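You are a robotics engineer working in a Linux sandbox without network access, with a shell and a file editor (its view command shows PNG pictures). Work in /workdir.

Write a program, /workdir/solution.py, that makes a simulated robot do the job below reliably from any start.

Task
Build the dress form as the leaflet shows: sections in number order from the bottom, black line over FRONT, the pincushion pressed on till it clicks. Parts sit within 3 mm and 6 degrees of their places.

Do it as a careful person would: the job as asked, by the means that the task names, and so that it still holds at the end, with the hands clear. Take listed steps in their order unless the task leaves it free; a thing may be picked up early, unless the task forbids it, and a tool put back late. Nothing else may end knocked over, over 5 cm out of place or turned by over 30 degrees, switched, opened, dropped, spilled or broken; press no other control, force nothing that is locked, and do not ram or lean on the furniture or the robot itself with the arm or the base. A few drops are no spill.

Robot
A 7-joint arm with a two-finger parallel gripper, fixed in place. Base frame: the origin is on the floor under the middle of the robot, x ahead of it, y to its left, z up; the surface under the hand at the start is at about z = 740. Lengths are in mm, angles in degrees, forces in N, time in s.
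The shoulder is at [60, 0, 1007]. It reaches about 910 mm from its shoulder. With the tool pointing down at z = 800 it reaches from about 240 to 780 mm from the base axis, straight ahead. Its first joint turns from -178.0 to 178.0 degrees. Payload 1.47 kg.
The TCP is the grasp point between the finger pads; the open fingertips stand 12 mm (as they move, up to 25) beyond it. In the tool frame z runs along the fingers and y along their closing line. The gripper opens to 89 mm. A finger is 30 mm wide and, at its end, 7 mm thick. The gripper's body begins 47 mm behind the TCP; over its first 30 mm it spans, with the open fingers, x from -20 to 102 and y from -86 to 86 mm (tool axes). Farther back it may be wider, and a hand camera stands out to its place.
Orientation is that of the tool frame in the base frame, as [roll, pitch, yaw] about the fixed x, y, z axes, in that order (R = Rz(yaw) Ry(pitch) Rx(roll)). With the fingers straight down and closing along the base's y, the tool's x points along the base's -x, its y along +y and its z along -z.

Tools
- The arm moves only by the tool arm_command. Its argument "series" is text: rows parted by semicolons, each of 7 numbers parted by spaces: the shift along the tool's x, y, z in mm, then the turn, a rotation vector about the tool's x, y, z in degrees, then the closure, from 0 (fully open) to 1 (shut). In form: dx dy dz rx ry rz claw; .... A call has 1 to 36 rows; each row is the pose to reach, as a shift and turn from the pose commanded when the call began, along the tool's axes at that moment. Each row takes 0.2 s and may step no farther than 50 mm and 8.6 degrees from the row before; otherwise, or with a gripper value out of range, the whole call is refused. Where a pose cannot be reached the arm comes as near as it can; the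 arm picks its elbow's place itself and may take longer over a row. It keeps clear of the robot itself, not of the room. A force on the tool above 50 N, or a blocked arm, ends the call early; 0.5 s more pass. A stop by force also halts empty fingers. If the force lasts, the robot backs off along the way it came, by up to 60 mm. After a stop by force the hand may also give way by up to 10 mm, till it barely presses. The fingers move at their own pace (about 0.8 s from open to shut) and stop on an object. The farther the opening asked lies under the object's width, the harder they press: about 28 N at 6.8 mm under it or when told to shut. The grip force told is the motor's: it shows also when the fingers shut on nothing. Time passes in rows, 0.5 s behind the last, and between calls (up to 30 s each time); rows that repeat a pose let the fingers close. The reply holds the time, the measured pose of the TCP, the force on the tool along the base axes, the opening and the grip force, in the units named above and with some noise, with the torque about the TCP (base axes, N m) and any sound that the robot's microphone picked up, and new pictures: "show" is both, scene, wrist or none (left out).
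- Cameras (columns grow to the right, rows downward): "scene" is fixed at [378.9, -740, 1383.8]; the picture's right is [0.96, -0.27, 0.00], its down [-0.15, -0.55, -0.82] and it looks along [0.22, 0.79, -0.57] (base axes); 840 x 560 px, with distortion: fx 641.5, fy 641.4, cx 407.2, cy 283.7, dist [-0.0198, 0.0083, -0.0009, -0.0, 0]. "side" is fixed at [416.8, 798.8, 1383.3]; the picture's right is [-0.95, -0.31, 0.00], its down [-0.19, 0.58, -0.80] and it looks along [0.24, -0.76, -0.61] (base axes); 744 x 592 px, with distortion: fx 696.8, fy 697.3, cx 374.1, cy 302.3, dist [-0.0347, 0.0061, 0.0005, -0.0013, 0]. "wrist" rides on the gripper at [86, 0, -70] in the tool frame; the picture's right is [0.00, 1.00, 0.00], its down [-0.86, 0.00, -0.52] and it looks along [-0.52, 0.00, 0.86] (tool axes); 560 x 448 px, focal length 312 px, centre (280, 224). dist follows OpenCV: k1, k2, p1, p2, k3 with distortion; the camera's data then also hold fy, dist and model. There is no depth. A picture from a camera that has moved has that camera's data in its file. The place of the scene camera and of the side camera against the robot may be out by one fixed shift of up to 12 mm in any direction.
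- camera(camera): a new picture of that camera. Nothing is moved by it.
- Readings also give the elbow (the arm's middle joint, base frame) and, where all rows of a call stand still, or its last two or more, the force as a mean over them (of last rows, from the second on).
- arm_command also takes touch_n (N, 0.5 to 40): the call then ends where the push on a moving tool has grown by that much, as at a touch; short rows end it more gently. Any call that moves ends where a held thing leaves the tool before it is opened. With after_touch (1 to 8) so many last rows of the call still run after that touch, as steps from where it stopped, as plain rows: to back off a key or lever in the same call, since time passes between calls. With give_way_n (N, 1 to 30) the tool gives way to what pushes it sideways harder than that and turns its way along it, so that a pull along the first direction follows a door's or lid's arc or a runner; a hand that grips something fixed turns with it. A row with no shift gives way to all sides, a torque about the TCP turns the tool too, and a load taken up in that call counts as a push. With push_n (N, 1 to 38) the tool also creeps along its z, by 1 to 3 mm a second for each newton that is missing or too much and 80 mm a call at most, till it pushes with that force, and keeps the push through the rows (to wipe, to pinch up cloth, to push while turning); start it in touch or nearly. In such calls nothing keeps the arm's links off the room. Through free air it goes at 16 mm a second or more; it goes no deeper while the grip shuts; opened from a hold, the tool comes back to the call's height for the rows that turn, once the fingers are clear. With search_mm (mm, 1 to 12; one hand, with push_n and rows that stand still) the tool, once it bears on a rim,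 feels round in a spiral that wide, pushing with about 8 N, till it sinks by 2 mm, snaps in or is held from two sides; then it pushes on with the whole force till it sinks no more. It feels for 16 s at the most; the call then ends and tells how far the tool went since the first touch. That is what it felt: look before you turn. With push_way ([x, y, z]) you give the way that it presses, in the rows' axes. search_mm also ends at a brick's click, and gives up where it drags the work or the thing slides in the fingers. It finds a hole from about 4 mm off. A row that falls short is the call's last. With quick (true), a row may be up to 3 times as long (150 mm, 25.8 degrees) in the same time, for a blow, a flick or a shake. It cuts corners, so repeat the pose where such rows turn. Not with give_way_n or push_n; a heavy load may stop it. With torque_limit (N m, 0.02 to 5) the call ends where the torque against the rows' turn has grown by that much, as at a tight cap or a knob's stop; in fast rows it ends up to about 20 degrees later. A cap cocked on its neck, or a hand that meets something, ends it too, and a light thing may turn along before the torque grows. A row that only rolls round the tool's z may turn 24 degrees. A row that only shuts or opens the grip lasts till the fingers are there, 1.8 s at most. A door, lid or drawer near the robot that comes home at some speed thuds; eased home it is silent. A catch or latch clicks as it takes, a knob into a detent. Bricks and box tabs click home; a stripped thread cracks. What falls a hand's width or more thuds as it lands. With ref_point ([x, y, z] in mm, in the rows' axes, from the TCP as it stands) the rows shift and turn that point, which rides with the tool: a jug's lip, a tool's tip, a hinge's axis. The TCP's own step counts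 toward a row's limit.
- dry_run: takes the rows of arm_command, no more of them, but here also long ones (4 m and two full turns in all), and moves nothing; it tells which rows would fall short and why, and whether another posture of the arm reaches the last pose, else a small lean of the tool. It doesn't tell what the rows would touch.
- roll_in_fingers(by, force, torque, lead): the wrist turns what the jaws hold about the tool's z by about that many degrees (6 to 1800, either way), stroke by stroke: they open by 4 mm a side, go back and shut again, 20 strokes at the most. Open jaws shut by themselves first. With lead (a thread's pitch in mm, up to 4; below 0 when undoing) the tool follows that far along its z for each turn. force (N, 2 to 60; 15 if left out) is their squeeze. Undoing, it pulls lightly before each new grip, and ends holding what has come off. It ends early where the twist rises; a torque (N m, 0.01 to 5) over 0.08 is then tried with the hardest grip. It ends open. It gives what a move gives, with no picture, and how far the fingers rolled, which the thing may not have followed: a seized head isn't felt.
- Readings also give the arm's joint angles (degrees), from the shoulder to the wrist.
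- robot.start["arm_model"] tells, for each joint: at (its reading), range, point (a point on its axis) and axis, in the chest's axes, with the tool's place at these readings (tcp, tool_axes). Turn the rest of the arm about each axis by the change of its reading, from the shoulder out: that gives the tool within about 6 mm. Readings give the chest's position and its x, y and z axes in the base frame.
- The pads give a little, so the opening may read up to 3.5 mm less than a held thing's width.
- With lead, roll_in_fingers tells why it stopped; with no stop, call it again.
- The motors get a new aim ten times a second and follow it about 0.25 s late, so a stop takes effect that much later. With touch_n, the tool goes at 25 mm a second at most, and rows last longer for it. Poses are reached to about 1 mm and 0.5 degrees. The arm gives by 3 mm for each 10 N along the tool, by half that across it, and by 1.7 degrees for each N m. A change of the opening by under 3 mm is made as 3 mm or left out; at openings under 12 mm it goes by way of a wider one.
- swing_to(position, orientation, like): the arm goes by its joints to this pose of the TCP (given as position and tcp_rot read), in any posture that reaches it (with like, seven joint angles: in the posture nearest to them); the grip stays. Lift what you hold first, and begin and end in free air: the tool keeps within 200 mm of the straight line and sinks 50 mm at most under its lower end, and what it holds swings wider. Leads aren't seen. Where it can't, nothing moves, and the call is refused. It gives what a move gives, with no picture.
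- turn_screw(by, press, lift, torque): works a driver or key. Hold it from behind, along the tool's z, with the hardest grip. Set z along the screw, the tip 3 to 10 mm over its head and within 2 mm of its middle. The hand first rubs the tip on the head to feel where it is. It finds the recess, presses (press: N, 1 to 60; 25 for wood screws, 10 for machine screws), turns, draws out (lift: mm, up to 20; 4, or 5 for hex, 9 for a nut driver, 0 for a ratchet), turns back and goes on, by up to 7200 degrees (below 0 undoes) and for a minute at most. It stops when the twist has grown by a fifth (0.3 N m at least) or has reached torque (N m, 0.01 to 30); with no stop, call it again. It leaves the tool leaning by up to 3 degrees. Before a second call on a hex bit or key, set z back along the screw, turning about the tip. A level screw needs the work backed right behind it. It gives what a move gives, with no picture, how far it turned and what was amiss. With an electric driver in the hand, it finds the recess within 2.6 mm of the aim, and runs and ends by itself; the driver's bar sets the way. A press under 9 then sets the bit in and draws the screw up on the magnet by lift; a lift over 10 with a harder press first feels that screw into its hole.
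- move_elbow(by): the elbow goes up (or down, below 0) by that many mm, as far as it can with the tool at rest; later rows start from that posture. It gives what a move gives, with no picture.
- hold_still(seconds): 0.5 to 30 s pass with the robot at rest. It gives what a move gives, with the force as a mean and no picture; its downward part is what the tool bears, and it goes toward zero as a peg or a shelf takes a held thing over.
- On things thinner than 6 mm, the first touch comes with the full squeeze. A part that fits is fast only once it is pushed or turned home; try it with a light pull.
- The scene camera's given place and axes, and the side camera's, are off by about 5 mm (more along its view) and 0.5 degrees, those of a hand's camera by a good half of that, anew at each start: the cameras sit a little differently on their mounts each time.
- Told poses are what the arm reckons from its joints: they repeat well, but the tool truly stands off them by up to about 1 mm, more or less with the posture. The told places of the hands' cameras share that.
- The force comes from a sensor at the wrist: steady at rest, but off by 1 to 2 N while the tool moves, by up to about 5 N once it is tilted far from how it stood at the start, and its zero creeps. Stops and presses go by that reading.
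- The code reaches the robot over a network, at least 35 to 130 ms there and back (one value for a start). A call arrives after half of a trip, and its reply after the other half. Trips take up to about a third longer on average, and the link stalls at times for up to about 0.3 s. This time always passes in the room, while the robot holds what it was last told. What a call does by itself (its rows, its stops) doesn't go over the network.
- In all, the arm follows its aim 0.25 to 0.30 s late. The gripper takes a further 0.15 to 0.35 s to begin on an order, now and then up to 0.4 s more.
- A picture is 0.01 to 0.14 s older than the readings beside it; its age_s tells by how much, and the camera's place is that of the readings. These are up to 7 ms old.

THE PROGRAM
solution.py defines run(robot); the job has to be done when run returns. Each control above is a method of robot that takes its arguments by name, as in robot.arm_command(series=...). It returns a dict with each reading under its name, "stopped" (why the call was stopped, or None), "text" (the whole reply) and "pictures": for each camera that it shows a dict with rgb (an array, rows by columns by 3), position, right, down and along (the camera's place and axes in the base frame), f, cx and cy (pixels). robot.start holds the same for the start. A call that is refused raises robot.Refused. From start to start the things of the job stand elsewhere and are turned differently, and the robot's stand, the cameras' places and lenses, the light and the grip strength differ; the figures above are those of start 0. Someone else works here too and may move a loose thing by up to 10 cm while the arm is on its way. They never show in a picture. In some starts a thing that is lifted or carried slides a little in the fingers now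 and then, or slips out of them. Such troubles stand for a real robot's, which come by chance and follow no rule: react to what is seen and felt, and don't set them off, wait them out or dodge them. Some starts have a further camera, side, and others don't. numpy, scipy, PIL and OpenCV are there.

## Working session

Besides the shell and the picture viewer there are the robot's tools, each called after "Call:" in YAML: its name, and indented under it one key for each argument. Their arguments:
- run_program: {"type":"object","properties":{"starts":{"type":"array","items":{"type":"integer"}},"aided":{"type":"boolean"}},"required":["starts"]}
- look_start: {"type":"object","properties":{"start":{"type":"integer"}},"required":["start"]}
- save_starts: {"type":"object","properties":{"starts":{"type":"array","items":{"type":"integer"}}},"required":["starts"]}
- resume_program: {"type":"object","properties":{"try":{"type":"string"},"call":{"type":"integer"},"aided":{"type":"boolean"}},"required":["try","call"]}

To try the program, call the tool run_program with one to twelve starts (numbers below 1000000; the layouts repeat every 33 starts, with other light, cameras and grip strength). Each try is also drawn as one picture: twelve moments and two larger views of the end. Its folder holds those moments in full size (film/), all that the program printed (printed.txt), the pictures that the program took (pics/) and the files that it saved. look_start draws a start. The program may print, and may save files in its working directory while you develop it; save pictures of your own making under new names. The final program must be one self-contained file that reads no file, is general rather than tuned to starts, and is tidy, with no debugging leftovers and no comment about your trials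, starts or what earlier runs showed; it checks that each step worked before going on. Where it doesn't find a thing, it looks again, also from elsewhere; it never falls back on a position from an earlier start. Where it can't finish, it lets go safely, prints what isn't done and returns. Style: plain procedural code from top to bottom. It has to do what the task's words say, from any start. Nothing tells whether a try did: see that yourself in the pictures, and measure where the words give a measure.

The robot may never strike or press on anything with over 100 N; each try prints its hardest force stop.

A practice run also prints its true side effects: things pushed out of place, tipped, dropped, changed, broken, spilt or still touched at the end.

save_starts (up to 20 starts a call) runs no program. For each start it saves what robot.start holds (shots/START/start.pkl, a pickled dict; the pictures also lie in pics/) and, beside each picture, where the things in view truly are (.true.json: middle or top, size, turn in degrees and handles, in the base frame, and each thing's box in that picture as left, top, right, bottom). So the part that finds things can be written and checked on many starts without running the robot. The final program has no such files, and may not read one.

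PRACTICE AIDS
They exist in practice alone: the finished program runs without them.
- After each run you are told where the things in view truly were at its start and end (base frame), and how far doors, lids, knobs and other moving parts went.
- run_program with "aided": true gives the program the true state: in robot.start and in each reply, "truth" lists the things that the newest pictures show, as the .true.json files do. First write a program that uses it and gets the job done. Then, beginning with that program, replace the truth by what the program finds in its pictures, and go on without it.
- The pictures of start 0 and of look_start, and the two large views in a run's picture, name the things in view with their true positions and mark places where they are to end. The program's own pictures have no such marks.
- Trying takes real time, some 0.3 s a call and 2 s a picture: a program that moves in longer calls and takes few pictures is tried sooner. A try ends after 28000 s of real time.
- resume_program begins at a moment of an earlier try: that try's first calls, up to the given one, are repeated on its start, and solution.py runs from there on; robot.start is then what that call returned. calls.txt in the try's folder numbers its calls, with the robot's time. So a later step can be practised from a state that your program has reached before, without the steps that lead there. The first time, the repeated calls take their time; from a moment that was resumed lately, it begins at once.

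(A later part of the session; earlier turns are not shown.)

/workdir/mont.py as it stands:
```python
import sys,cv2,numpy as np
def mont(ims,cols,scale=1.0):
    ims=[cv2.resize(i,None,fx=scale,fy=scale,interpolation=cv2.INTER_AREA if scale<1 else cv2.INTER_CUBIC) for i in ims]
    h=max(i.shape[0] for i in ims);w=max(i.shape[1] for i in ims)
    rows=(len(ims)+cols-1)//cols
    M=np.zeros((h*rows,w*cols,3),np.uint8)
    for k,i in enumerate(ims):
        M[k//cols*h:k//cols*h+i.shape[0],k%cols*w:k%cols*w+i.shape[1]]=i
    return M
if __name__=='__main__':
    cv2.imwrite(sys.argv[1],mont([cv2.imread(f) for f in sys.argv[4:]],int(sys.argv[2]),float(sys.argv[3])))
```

Call:
run_program:
  starts: [2,3,4,5,8,10,11,13,17,19]
  aided: true

```text
start 2: the program ran to its end; ended at 44 s after 39 calls; force stops 0; side effects: none; picture: runs/008_start2/film.png
truly, at the start (base frame, mm): iron form foot middle [422.0, 58.0, 755.0], turned -2.0 degrees; form post middle [713.0, -265.0, 774.0], turned -168.0 degrees; form plate middle [358.0, 274.0, 753.0], turned 152.0 degrees; seat section middle [612.0, -80.0, 751.0], turned -93.0 degrees; hip section middle [629.0, 350.0, 751.0], turned -81.0 degrees; haunch section middle [457.0, -157.0, 751.0], turned -96.0 degrees; belly section middle [614.0, 102.0, 751.0], turned 104.0 degrees; waist section middle [722.0, -99.0, 751.0], turned -70.0 degrees; midriff section middle [590.0, 14.0, 751.0], turned -8.0 degrees; rib section middle [713.0, 366.0, 751.0], turned -98.0 degrees; bust section middle [608.0, -192.0, 751.0], turned -119.0 degrees; chest section middle [491.0, 294.0, 751.0], turned -60.0 degrees; shoulder section middle [727.0, 147.0, 751.0], turned 114.0 degrees; form neck middle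 [612.0, -312.0, 759.0], turned -79.0 degrees; neck ring middle [523.0, 164.0, 744.0], turned -115.0 degrees; red pincushion middle [694.0, 28.0, 754.0], turned -109.0 degrees
truly, at the end (base frame, mm): iron form foot middle [422.0, 58.0, 755.0], turned -2.0 degrees; form post middle [713.0, -265.0, 774.0], turned -168.0 degrees; form plate middle [358.0, 274.0, 753.0], turned 152.0 degrees; seat section middle [612.0, -80.0, 751.0], turned -93.0 degrees; hip section middle [629.0, 350.0, 751.0], turned -81.0 degrees; haunch section middle [457.0, -157.0, 751.0], turned -96.0 degrees; belly section middle [614.0, 102.0, 751.0], turned 104.0 degrees; waist section middle [722.0, -99.0, 751.0], turned -70.0 degrees; midriff section middle [590.0, 14.0, 751.0], turned -8.0 degrees; rib section middle [713.0, 366.0, 751.0], turned -98.0 degrees; bust section middle [608.0, -192.0, 751.0], turned -119.0 degrees; chest section middle [491.0, 294.0, 751.0], turned -60.0 degrees; shoulder section middle [727.0, 147.0, 751.0], turned 114.0 degrees; form neck middle [612.0, -312.0, 759.0], turned -79.0 degrees; neck ring middle [523.0, 164.0, 744.0], turned -115.0 degrees; red pincushion middle [694.0, 28.0, 754.0], turned -109.0 degrees

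start 3: the program ran to its end; ended at 44 s after 39 calls; force stops 0; side effects: none; picture: runs/008_start3/film.png
truly, at the start (base frame, mm): iron form foot middle [589.0, 99.0, 755.0], turned -95.0 degrees; form post middle [758.0, -196.0, 774.0], turned -104.0 degrees; form plate middle [428.0, 116.0, 753.0], turned -11.0 degrees; seat section middle [669.0, -107.0, 751.0], turned -95.0 degrees; hip section middle [549.0, 235.0, 751.0], turned -131.0 degrees; haunch section middle [560.0, -217.0, 751.0], turned -34.0 degrees; belly section middle [641.0, 232.0, 751.0], turned -89.0 degrees; waist section middle [761.0, -33.0, 751.0], turned -108.0 degrees; midriff section middle [557.0, -50.0, 751.0], turned -127.0 degrees; rib section middle [781.0, 375.0, 751.0], turned -54.0 degrees; bust section middle [673.0, -223.0, 751.0], turned -72.0 degrees; chest section middle [639.0, 360.0, 751.0], turned -56.0 degrees; shoulder section middle [724.0, 226.0, 751.0], turned -76.0 degrees; form neck middle [859.0, -200.0, 759.0], turned -32.0 degrees; neck ring middle [711.0, 128.0, 744.0], turned -171.0 degrees; red pincushion middle [686.0, 16.0, 754.0], turned -149.0 degrees
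truly, at the end (base frame, mm): iron form foot middle [589.0, 99.0, 755.0], turned -95.0 degrees; form post middle [758.0, -196.0, 774.0], turned -104.0 degrees; form plate middle [428.0, 116.0, 753.0], turned -11.0 degrees; seat section middle [669.0, -107.0, 751.0], turned -95.0 degrees; hip section middle [549.0, 235.0, 751.0], turned -131.0 degrees; haunch section middle [560.0, -217.0, 751.0], turned -34.0 degrees; belly section middle [641.0, 232.0, 751.0], turned -89.0 degrees; waist section middle [761.0, -33.0, 751.0], turned -108.0 degrees; midriff section middle [557.0, -50.0, 751.0], turned -127.0 degrees; rib section middle [781.0, 375.0, 751.0], turned -54.0 degrees; bust section middle [673.0, -223.0, 751.0], turned -72.0 degrees; chest section middle [639.0, 360.0, 751.0], turned -56.0 degrees; shoulder section middle [724.0, 226.0, 751.0], turned -76.0 degrees; form neck middle [859.0, -200.0, 759.0], turned -32.0 degrees; neck ring middle [711.0, 128.0, 744.0], turned -171.0 degrees; red pincushion middle [686.0, 16.0, 754.0], turned -149.0 degrees

start 4: the program ran to its end; ended at 42 s after 39 calls; force stops 0; side effects: none; picture: runs/008_start4/film.png
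truly, at the start (base frame, mm): iron form foot middle [531.0, -28.0, 755.0], turned -79.0 degrees; form post middle [435.0, -33.0, 774.0], turned 25.0 degrees; form plate middle [531.0, 126.0, 753.0], turned 74.0 degrees; seat section middle [612.0, -163.0, 751.0], turned -54.0 degrees; hip section middle [622.0, 276.0, 751.0], turned -113.0 degrees; haunch section middle [404.0, -200.0, 751.0], turned 102.0 degrees; belly section middle [611.0, 130.0, 751.0], turned -95.0 degrees; waist section middle [628.0, -266.0, 751.0], turned -92.0 degrees; midriff section middle [501.0, -217.0, 751.0], turned -116.0 degrees; rib section middle [826.0, 271.0, 751.0], turned 137.0 degrees; bust section middle [507.0, -319.0, 751.0], turned -72.0 degrees; chest section middle [391.0, 242.0, 751.0], turned -50.0 degrees; shoulder section middle [704.0, 149.0, 751.0], turned -116.0 degrees; form neck middle [671.0, -54.0, 759.0], turned -70.0 degrees; neck ring middle [665.0, 31.0, 744.0], turned 68.0 degrees; red pincushion middle [726.0, 20.0, 754.0], turned 88.0 degrees
truly, at the end (base frame, mm): iron form foot middle [531.0, -28.0, 755.0], turned -79.0 degrees; form post middle [435.0, -33.0, 774.0], turned 25.0 degrees; form plate middle [531.0, 126.0, 753.0], turned 74.0 degrees; seat section middle [612.0, -163.0, 751.0], turned -54.0 degrees; hip section middle [622.0, 276.0, 751.0], turned -113.0 degrees; haunch section middle [404.0, -200.0, 751.0], turned 102.0 degrees; belly section middle [611.0, 130.0, 751.0], turned -95.0 degrees; waist section middle [628.0, -266.0, 751.0], turned -92.0 degrees; midriff section middle [501.0, -217.0, 751.0], turned -116.0 degrees; rib section middle [826.0, 271.0, 751.0], turned 137.0 degrees; bust section middle [507.0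, -319.0, 751.0], turned -72.0 degrees; chest section middle [391.0, 242.0, 751.0], turned -50.0 degrees; shoulder section middle [704.0, 149.0, 751.0], turned -116.0 degrees; form neck middle [671.0, -54.0, 759.0], turned -70.0 degrees; neck ring middle [665.0, 31.0, 744.0], turned 68.0 degrees; red pincushion middle [726.0, 20.0, 754.0], turned 88.0 degrees

start 5: the program ran to its end; ended at 44 s after 39 calls; force stops 0; side effects: none; picture: runs/008_start5/film.png
truly, at the start (base frame, mm): iron form foot middle [473.0, -76.0, 755.0], turned -31.0 degrees; form post middle [710.0, 6.0, 774.0], turned 10.0 degrees; form plate middle [382.0, 98.0, 753.0], turned 23.0 degrees; seat section middle [607.0, -219.0, 751.0], turned -75.0 degrees; hip section middle [624.0, 258.0, 751.0], turned -85.0 degrees; haunch section middle [394.0, -289.0, 751.0], turned 38.0 degrees; belly section middle [577.0, 83.0, 751.0], turned -48.0 degrees; waist section middle [713.0, -210.0, 751.0], turned -64.0 degrees; midriff section middle [498.0, -201.0, 751.0], turned -96.0 degrees; rib section middle [749.0, 231.0, 751.0], turned -79.0 degrees; bust section middle [534.0, -316.0, 751.0], turned -8.0 degrees; chest section middle [486.0, 83.0, 751.0], turned -95.0 degrees; shoulder section middle [668.0, 137.0, 751.0], turned -89.0 degrees; form neck middle [744.0, -307.0, 759.0], turned 120.0 degrees; neck ring middle [626.0, -34.0, 744.0], turned -111.0 degrees; red pincushion middle [727.0, -61.0, 754.0], turned 118.0 degrees
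truly, at the end (base frame, mm): iron form foot middle [473.0, -76.0, 755.0], turned -31.0 degrees; form post middle [710.0, 6.0, 774.0], turned 10.0 degrees; form plate middle [382.0, 98.0, 753.0], turned 23.0 degrees; seat section middle [607.0, -219.0, 751.0], turned -75.0 degrees; hip section middle [624.0, 258.0, 751.0], turned -85.0 degrees; haunch section middle [394.0, -289.0, 751.0], turned 38.0 degrees; belly section middle [577.0, 83.0, 751.0], turned -48.0 degrees; waist section middle [713.0, -210.0, 751.0], turned -64.0 degrees; midriff section middle [498.0, -201.0, 751.0], turned -96.0 degrees; rib section middle [749.0, 231.0, 751.0], turned -79.0 degrees; bust section middle [534.0, -316.0, 751.0], turned -8.0 degrees; chest section middle [486.0, 83.0, 751.0], turned -95.0 degrees; shoulder section middle [668.0, 137.0, 751.0], turned -89.0 degrees; form neck middle [744.0, -307.0, 759.0], turned 120.0 degrees; neck ring middle [626.0, -34.0, 744.0], turned -111.0 degrees; red pincushion middle [727.0, -61.0, 754.0], turned 118.0 degrees

start 8: the program ran to its end; ended at 43 s after 39 calls; force stops 0; side effects: none; picture: runs/008_start8/film.png
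truly, at the start (base frame, mm): iron form foot middle [520.0, 34.0, 755.0], turned -9.0 degrees; form post middle [751.0, -110.0, 774.0], turned 44.0 degrees; form plate middle [481.0, 164.0, 753.0], turned 119.0 degrees; seat section middle [651.0, -123.0, 751.0], turned -81.0 degrees; hip section middle [671.0, 354.0, 751.0], turned -93.0 degrees; haunch section middle [495.0, -224.0, 751.0], turned -67.0 degrees; belly section middle [630.0, 223.0, 751.0], turned 66.0 degrees; waist section middle [662.0, -19.0, 751.0], turned -77.0 degrees; midriff section middle [469.0, -82.0, 751.0], turned -75.0 degrees; rib section middle [769.0, 351.0, 751.0], turned -68.0 degrees; bust section middle [599.0, -242.0, 751.0], turned -70.0 degrees; chest section middle [459.0, 301.0, 751.0], turned -86.0 degrees; shoulder section middle [731.0, 144.0, 751.0], turned -128.0 degrees; form neck middle [828.0, -246.0, 759.0], turned -145.0 degrees; neck ring middle [746.0, 236.0, 744.0], turned 134.0 degrees; red pincushion middle [750.0, -32.0, 754.0], turned -2.0 degrees
truly, at the end (base frame, mm): iron form foot middle [520.0, 34.0, 755.0], turned -9.0 degrees; form post middle [751.0, -110.0, 774.0], turned 44.0 degrees; form plate middle [481.0, 164.0, 753.0], turned 119.0 degrees; seat section middle [651.0, -123.0, 751.0], turned -81.0 degrees; hip section middle [671.0, 354.0, 751.0], turned -93.0 degrees; haunch section middle [495.0, -224.0, 751.0], turned -67.0 degrees; belly section middle [630.0, 223.0, 751.0], turned 66.0 degrees; waist section middle [662.0, -19.0, 751.0], turned -77.0 degrees; midriff section middle [469.0, -82.0, 751.0], turned -75.0 degrees; rib section middle [769.0, 351.0, 751.0], turned -68.0 degrees; bust section middle [599.0, -242.0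, 751.0], turned -70.0 degrees; chest section middle [459.0, 301.0, 751.0], turned -86.0 degrees; shoulder section middle [731.0, 144.0, 751.0], turned -128.0 degrees; form neck middle [828.0, -246.0, 759.0], turned -145.0 degrees; neck ring middle [746.0, 236.0, 744.0], turned 134.0 degrees; red pincushion middle [750.0, -32.0, 754.0], turned -2.0 degrees

start 10: the program ran to its end; ended at 44 s after 39 calls; force stops 0; side effects: none; picture: runs/008_start10/film.png
truly, at the start (base frame, mm): iron form foot middle [433.0, -147.0, 755.0], turned 173.0 degrees; form post middle [620.0, -79.0, 774.0], turned 21.0 degrees; form plate middle [386.0, 128.0, 753.0], turned 173.0 degrees; seat section middle [618.0, -205.0, 751.0], turned -82.0 degrees; hip section middle [638.0, 144.0, 751.0], turned -88.0 degrees; haunch section middle [486.0, -385.0, 751.0], turned -80.0 degrees; belly section middle [548.0, 84.0, 751.0], turned -93.0 degrees; waist section middle [659.0, -314.0, 751.0], turned -102.0 degrees; midriff section middle [406.0, -264.0, 751.0], turned -83.0 degrees; rib section middle [720.0, 163.0, 751.0], turned -88.0 degrees; bust section middle [653.0, -416.0, 751.0], turned 143.0 degrees; chest section middle [536.0, 219.0, 751.0], turned -12.0 degrees; shoulder section middle [693.0, -17.0, 751.0], turned -93.0 degrees; form neck middle [814.0, -354.0, 759.0], turned -129.0 degrees; neck ring middle [552.0, -23.0, 744.0], turned 121.0 degrees; red pincushion middle [690.0, -137.0, 754.0], turned 81.0 degrees
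truly, at the end (base frame, mm): iron form foot middle [433.0, -147.0, 755.0], turned 173.0 degrees; form post middle [620.0, -79.0, 774.0], turned 21.0 degrees; form plate middle [386.0, 128.0, 753.0], turned 173.0 degrees; seat section middle [618.0, -205.0, 751.0], turned -82.0 degrees; hip section middle [638.0, 144.0, 751.0], turned -88.0 degrees; haunch section middle [486.0, -385.0, 751.0], turned -80.0 degrees; belly section middle [548.0, 84.0, 751.0], turned -93.0 degrees; waist section middle [659.0, -314.0, 751.0], turned -102.0 degrees; midriff section middle [406.0, -264.0, 751.0], turned -83.0 degrees; rib section middle [720.0, 163.0, 751.0], turned -88.0 degrees; bust section middle [653.0, -416.0, 751.0], turned 143.0 degrees; chest section middle [536.0, 219.0, 751.0], turned -12.0 degrees; shoulder section middle [693.0, -17.0, 751.0], turned -93.0 degrees; form neck middle [814.0, -354.0, 759.0], turned -129.0 degrees; neck ring middle [552.0, -23.0, 744.0], turned 121.0 degrees; red pincushion middle [690.0, -137.0, 754.0], turned 81.0 degrees

start 11: the program ran to its end; ended at 45 s after 39 calls; force stops 0; side effects: none; picture: runs/008_start11/film.png
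truly, at the start (base frame, mm): iron form foot middle [537.0, -85.0, 755.0], turned -6.0 degrees; form post middle [637.0, -110.0, 774.0], turned 38.0 degrees; form plate middle [410.0, 105.0, 753.0], turned -1.0 degrees; seat section middle [609.0, -223.0, 751.0], turned -85.0 degrees; hip section middle [627.0, 205.0, 751.0], turned -102.0 degrees; haunch section middle [444.0, -322.0, 751.0], turned -97.0 degrees; belly section middle [605.0, 40.0, 751.0], turned -57.0 degrees; waist section middle [720.0, -227.0, 751.0], turned -65.0 degrees; midriff section middle [403.0, -168.0, 751.0], turned 128.0 degrees; rib section middle [766.0, 229.0, 751.0], turned -113.0 degrees; bust section middle [565.0, -378.0, 751.0], turned -121.0 degrees; chest section middle [462.0, 228.0, 751.0], turned -105.0 degrees; shoulder section middle [709.0, 96.0, 751.0], turned -98.0 degrees; form neck middle [742.0, -416.0, 759.0], turned -52.0 degrees; neck ring middle [698.0, -41.0, 744.0], turned -14.0 degrees; red pincushion middle [740.0, -147.0, 754.0], turned 21.0 degrees
truly, at the end (base frame, mm): iron form foot middle [537.0, -85.0, 755.0], turned -6.0 degrees; form post middle [637.0, -110.0, 774.0], turned 38.0 degrees; form plate middle [410.0, 105.0, 753.0], turned -1.0 degrees; seat section middle [609.0, -223.0, 751.0], turned -85.0 degrees; hip section middle [627.0, 205.0, 751.0], turned -102.0 degrees; haunch section middle [444.0, -322.0, 751.0], turned -97.0 degrees; belly section middle [605.0, 40.0, 751.0], turned -57.0 degrees; waist section middle [720.0, -227.0, 751.0], turned -65.0 degrees; midriff section middle [403.0, -168.0, 751.0], turned 128.0 degrees; rib section middle [766.0, 229.0, 751.0], turned -113.0 degrees; bust section middle [565.0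, -378.0, 751.0], turned -121.0 degrees; chest section middle [462.0, 228.0, 751.0], turned -105.0 degrees; shoulder section middle [709.0, 96.0, 751.0], turned -98.0 degrees; form neck middle [742.0, -416.0, 759.0], turned -52.0 degrees; neck ring middle [698.0, -41.0, 744.0], turned -14.0 degrees; red pincushion middle [740.0, -147.0, 754.0], turned 21.0 degrees

start 13: the program ran to its end; ended at 44 s after 39 calls; force stops 0; side effects: none; picture: runs/008_start13/film.png
truly, at the start (base frame, mm): iron form foot middle [497.0, -21.0, 755.0], turned 108.0 degrees; form post middle [630.0, 21.0, 774.0], turned -103.0 degrees; form plate middle [430.0, 222.0, 753.0], turned 87.0 degrees; seat section middle [601.0, -196.0, 751.0], turned -82.0 degrees; hip section middle [624.0, 331.0, 751.0], turned 99.0 degrees; haunch section middle [501.0, -328.0, 751.0], turned -73.0 degrees; belly section middle [617.0, 141.0, 751.0], turned -105.0 degrees; waist section middle [727.0, -148.0, 751.0], turned -15.0 degrees; midriff section middle [507.0, -166.0, 751.0], turned -118.0 degrees; rib section middle [749.0, 285.0, 751.0], turned -104.0 degrees; bust section middle [606.0, -308.0, 751.0], turned -75.0 degrees; chest section middle [524.0, 171.0, 751.0], turned -73.0 degrees; shoulder section middle [713.0, 123.0, 751.0], turned -81.0 degrees; form neck middle [620.0, -99.0, 759.0], turned 6.0 degrees; neck ring middle [611.0, -25.0, 744.0], turned -93.0 degrees; red pincushion middle [738.0, 17.0, 754.0], turned 1.0 degrees
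truly, at the end (base frame, mm): iron form foot middle [497.0, -21.0, 755.0], turned 108.0 degrees; form post middle [630.0, 21.0, 774.0], turned -103.0 degrees; form plate middle [430.0, 222.0, 753.0], turned 87.0 degrees; seat section middle [601.0, -196.0, 751.0], turned -82.0 degrees; hip section middle [624.0, 331.0, 751.0], turned 99.0 degrees; haunch section middle [501.0, -328.0, 751.0], turned -73.0 degrees; belly section middle [617.0, 141.0, 751.0], turned -105.0 degrees; waist section middle [727.0, -148.0, 751.0], turned -15.0 degrees; midriff section middle [507.0, -166.0, 751.0], turned -118.0 degrees; rib section middle [749.0, 285.0, 751.0], turned -104.0 degrees; bust section middle [606.0, -308.0, 751.0], turned -75.0 degrees; chest section middle [524.0, 171.0, 751.0], turned -73.0 degrees; shoulder section middle [713.0, 123.0, 751.0], turned -81.0 degrees; form neck middle [620.0, -99.0, 759.0], turned 6.0 degrees; neck ring middle [611.0, -25.0, 744.0], turned -93.0 degrees; red pincushion middle [738.0, 17.0, 754.0], turned 1.0 degrees

start 17: the program ran to its end; ended at 45 s after 39 calls; force stops 0; side effects: none; picture: runs/008_start17/film.png
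truly, at the start (base frame, mm): iron form foot middle [441.0, -146.0, 755.0], turned -165.0 degrees; form post middle [737.0, -87.0, 774.0], turned 157.0 degrees; form plate middle [481.0, 35.0, 753.0], turned 15.0 degrees; seat section middle [613.0, -276.0, 751.0], turned -101.0 degrees; hip section middle [611.0, 157.0, 751.0], turned -87.0 degrees; haunch section middle [478.0, -394.0, 751.0], turned -52.0 degrees; belly section middle [579.0, -14.0, 751.0], turned 82.0 degrees; waist section middle [700.0, -258.0, 751.0], turned -97.0 degrees; midriff section middle [467.0, -289.0, 751.0], turned -78.0 degrees; rib section middle [769.0, 156.0, 751.0], turned 80.0 degrees; bust section middle [717.0, -373.0, 751.0], turned 153.0 degrees; chest section middle [456.0, 136.0, 751.0], turned -88.0 degrees; shoulder section middle [688.0, 103.0, 751.0], turned -80.0 degrees; form neck middle [614.0, -459.0, 759.0], turned -60.0 degrees; neck ring middle [623.0, -109.0, 744.0], turned -72.0 degrees; red pincushion middle [722.0, -163.0, 754.0], turned 125.0 degrees
truly, at the end (base frame, mm): iron form foot middle [441.0, -146.0, 755.0], turned -165.0 degrees; form post middle [737.0, -87.0, 774.0], turned 157.0 degrees; form plate middle [481.0, 35.0, 753.0], turned 15.0 degrees; seat section middle [613.0, -276.0, 751.0], turned -101.0 degrees; hip section middle [611.0, 157.0, 751.0], turned -87.0 degrees; haunch section middle [478.0, -394.0, 751.0], turned -52.0 degrees; belly section middle [579.0, -14.0, 751.0], turned 82.0 degrees; waist section middle [700.0, -258.0, 751.0], turned -97.0 degrees; midriff section middle [467.0, -289.0, 751.0], turned -78.0 degrees; rib section middle [769.0, 156.0, 751.0], turned 80.0 degrees; bust section middle [717.0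, -373.0, 751.0], turned 153.0 degrees; chest section middle [456.0, 136.0, 751.0], turned -88.0 degrees; shoulder section middle [688.0, 103.0, 751.0], turned -80.0 degrees; form neck middle [614.0, -459.0, 759.0], turned -60.0 degrees; neck ring middle [623.0, -109.0, 744.0], turned -72.0 degrees; red pincushion middle [722.0, -163.0, 754.0], turned 125.0 degrees

start 19: the program ran to its end; ended at 43 s after 39 calls; force stops 0; side effects: none; picture: runs/008_start19/film.png
truly, at the start (base frame, mm): iron form foot middle [591.0, -36.0, 755.0], turned 163.0 degrees; form post middle [758.0, -138.0, 774.0], turned -73.0 degrees; form plate middle [405.0, -2.0, 753.0], turned -87.0 degrees; seat section middle [619.0, -172.0, 751.0], turned -70.0 degrees; hip section middle [624.0, 279.0, 751.0], turned -92.0 degrees; haunch section middle [421.0, -273.0, 751.0], turned -89.0 degrees; belly section middle [596.0, 111.0, 751.0], turned -104.0 degrees; waist section middle [636.0, -273.0, 751.0], turned -89.0 degrees; midriff section middle [401.0, -165.0, 751.0], turned -93.0 degrees; rib section middle [704.0, 236.0, 751.0], turned -81.0 degrees; bust section middle [511.0, -323.0, 751.0], turned -109.0 degrees; chest section middle [499.0, 178.0, 751.0], turned -57.0 degrees; shoulder section middle [708.0, 107.0, 751.0], turned -103.0 degrees; form neck middle [477.0, -427.0, 759.0], turned 85.0 degrees; neck ring middle [768.0, 334.0, 744.0], turned 87.0 degrees; red pincushion middle [726.0, -43.0, 754.0], turned 56.0 degrees
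truly, at the end (base frame, mm): iron form foot middle [591.0, -36.0, 755.0], turned 163.0 degrees; form post middle [758.0, -138.0, 774.0], turned -73.0 degrees; form plate middle [405.0, -2.0, 753.0], turned -87.0 degrees; seat section middle [619.0, -172.0, 751.0], turned -70.0 degrees; hip section middle [624.0, 279.0, 751.0], turned -92.0 degrees; haunch section middle [421.0, -273.0, 751.0], turned -89.0 degrees; belly section middle [596.0, 111.0, 751.0], turned -104.0 degrees; waist section middle [636.0, -273.0, 751.0], turned -89.0 degrees; midriff section middle [401.0, -165.0, 751.0], turned -93.0 degrees; rib section middle [704.0, 236.0, 751.0], turned -81.0 degrees; bust section middle [511.0, -323.0, 751.0], turned -109.0 degrees; chest section middle [499.0, 178.0, 751.0], turned -57.0 degrees; shoulder section middle [708.0, 107.0, 751.0], turned -103.0 degrees; form neck middle [477.0, -427.0, 759.0], turned 85.0 degrees; neck ring middle [768.0, 334.0, 744.0], turned 87.0 degrees; red pincushion middle [726.0, -43.0, 754.0], turned 56.0 degrees
```

```bash
cd /workdir; python3 mont.py v/a.png 4 0.8 $(ls runs/007_start7/pics/*wrist.png | sed -n 2,13p)
```

```text
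(no output)
```

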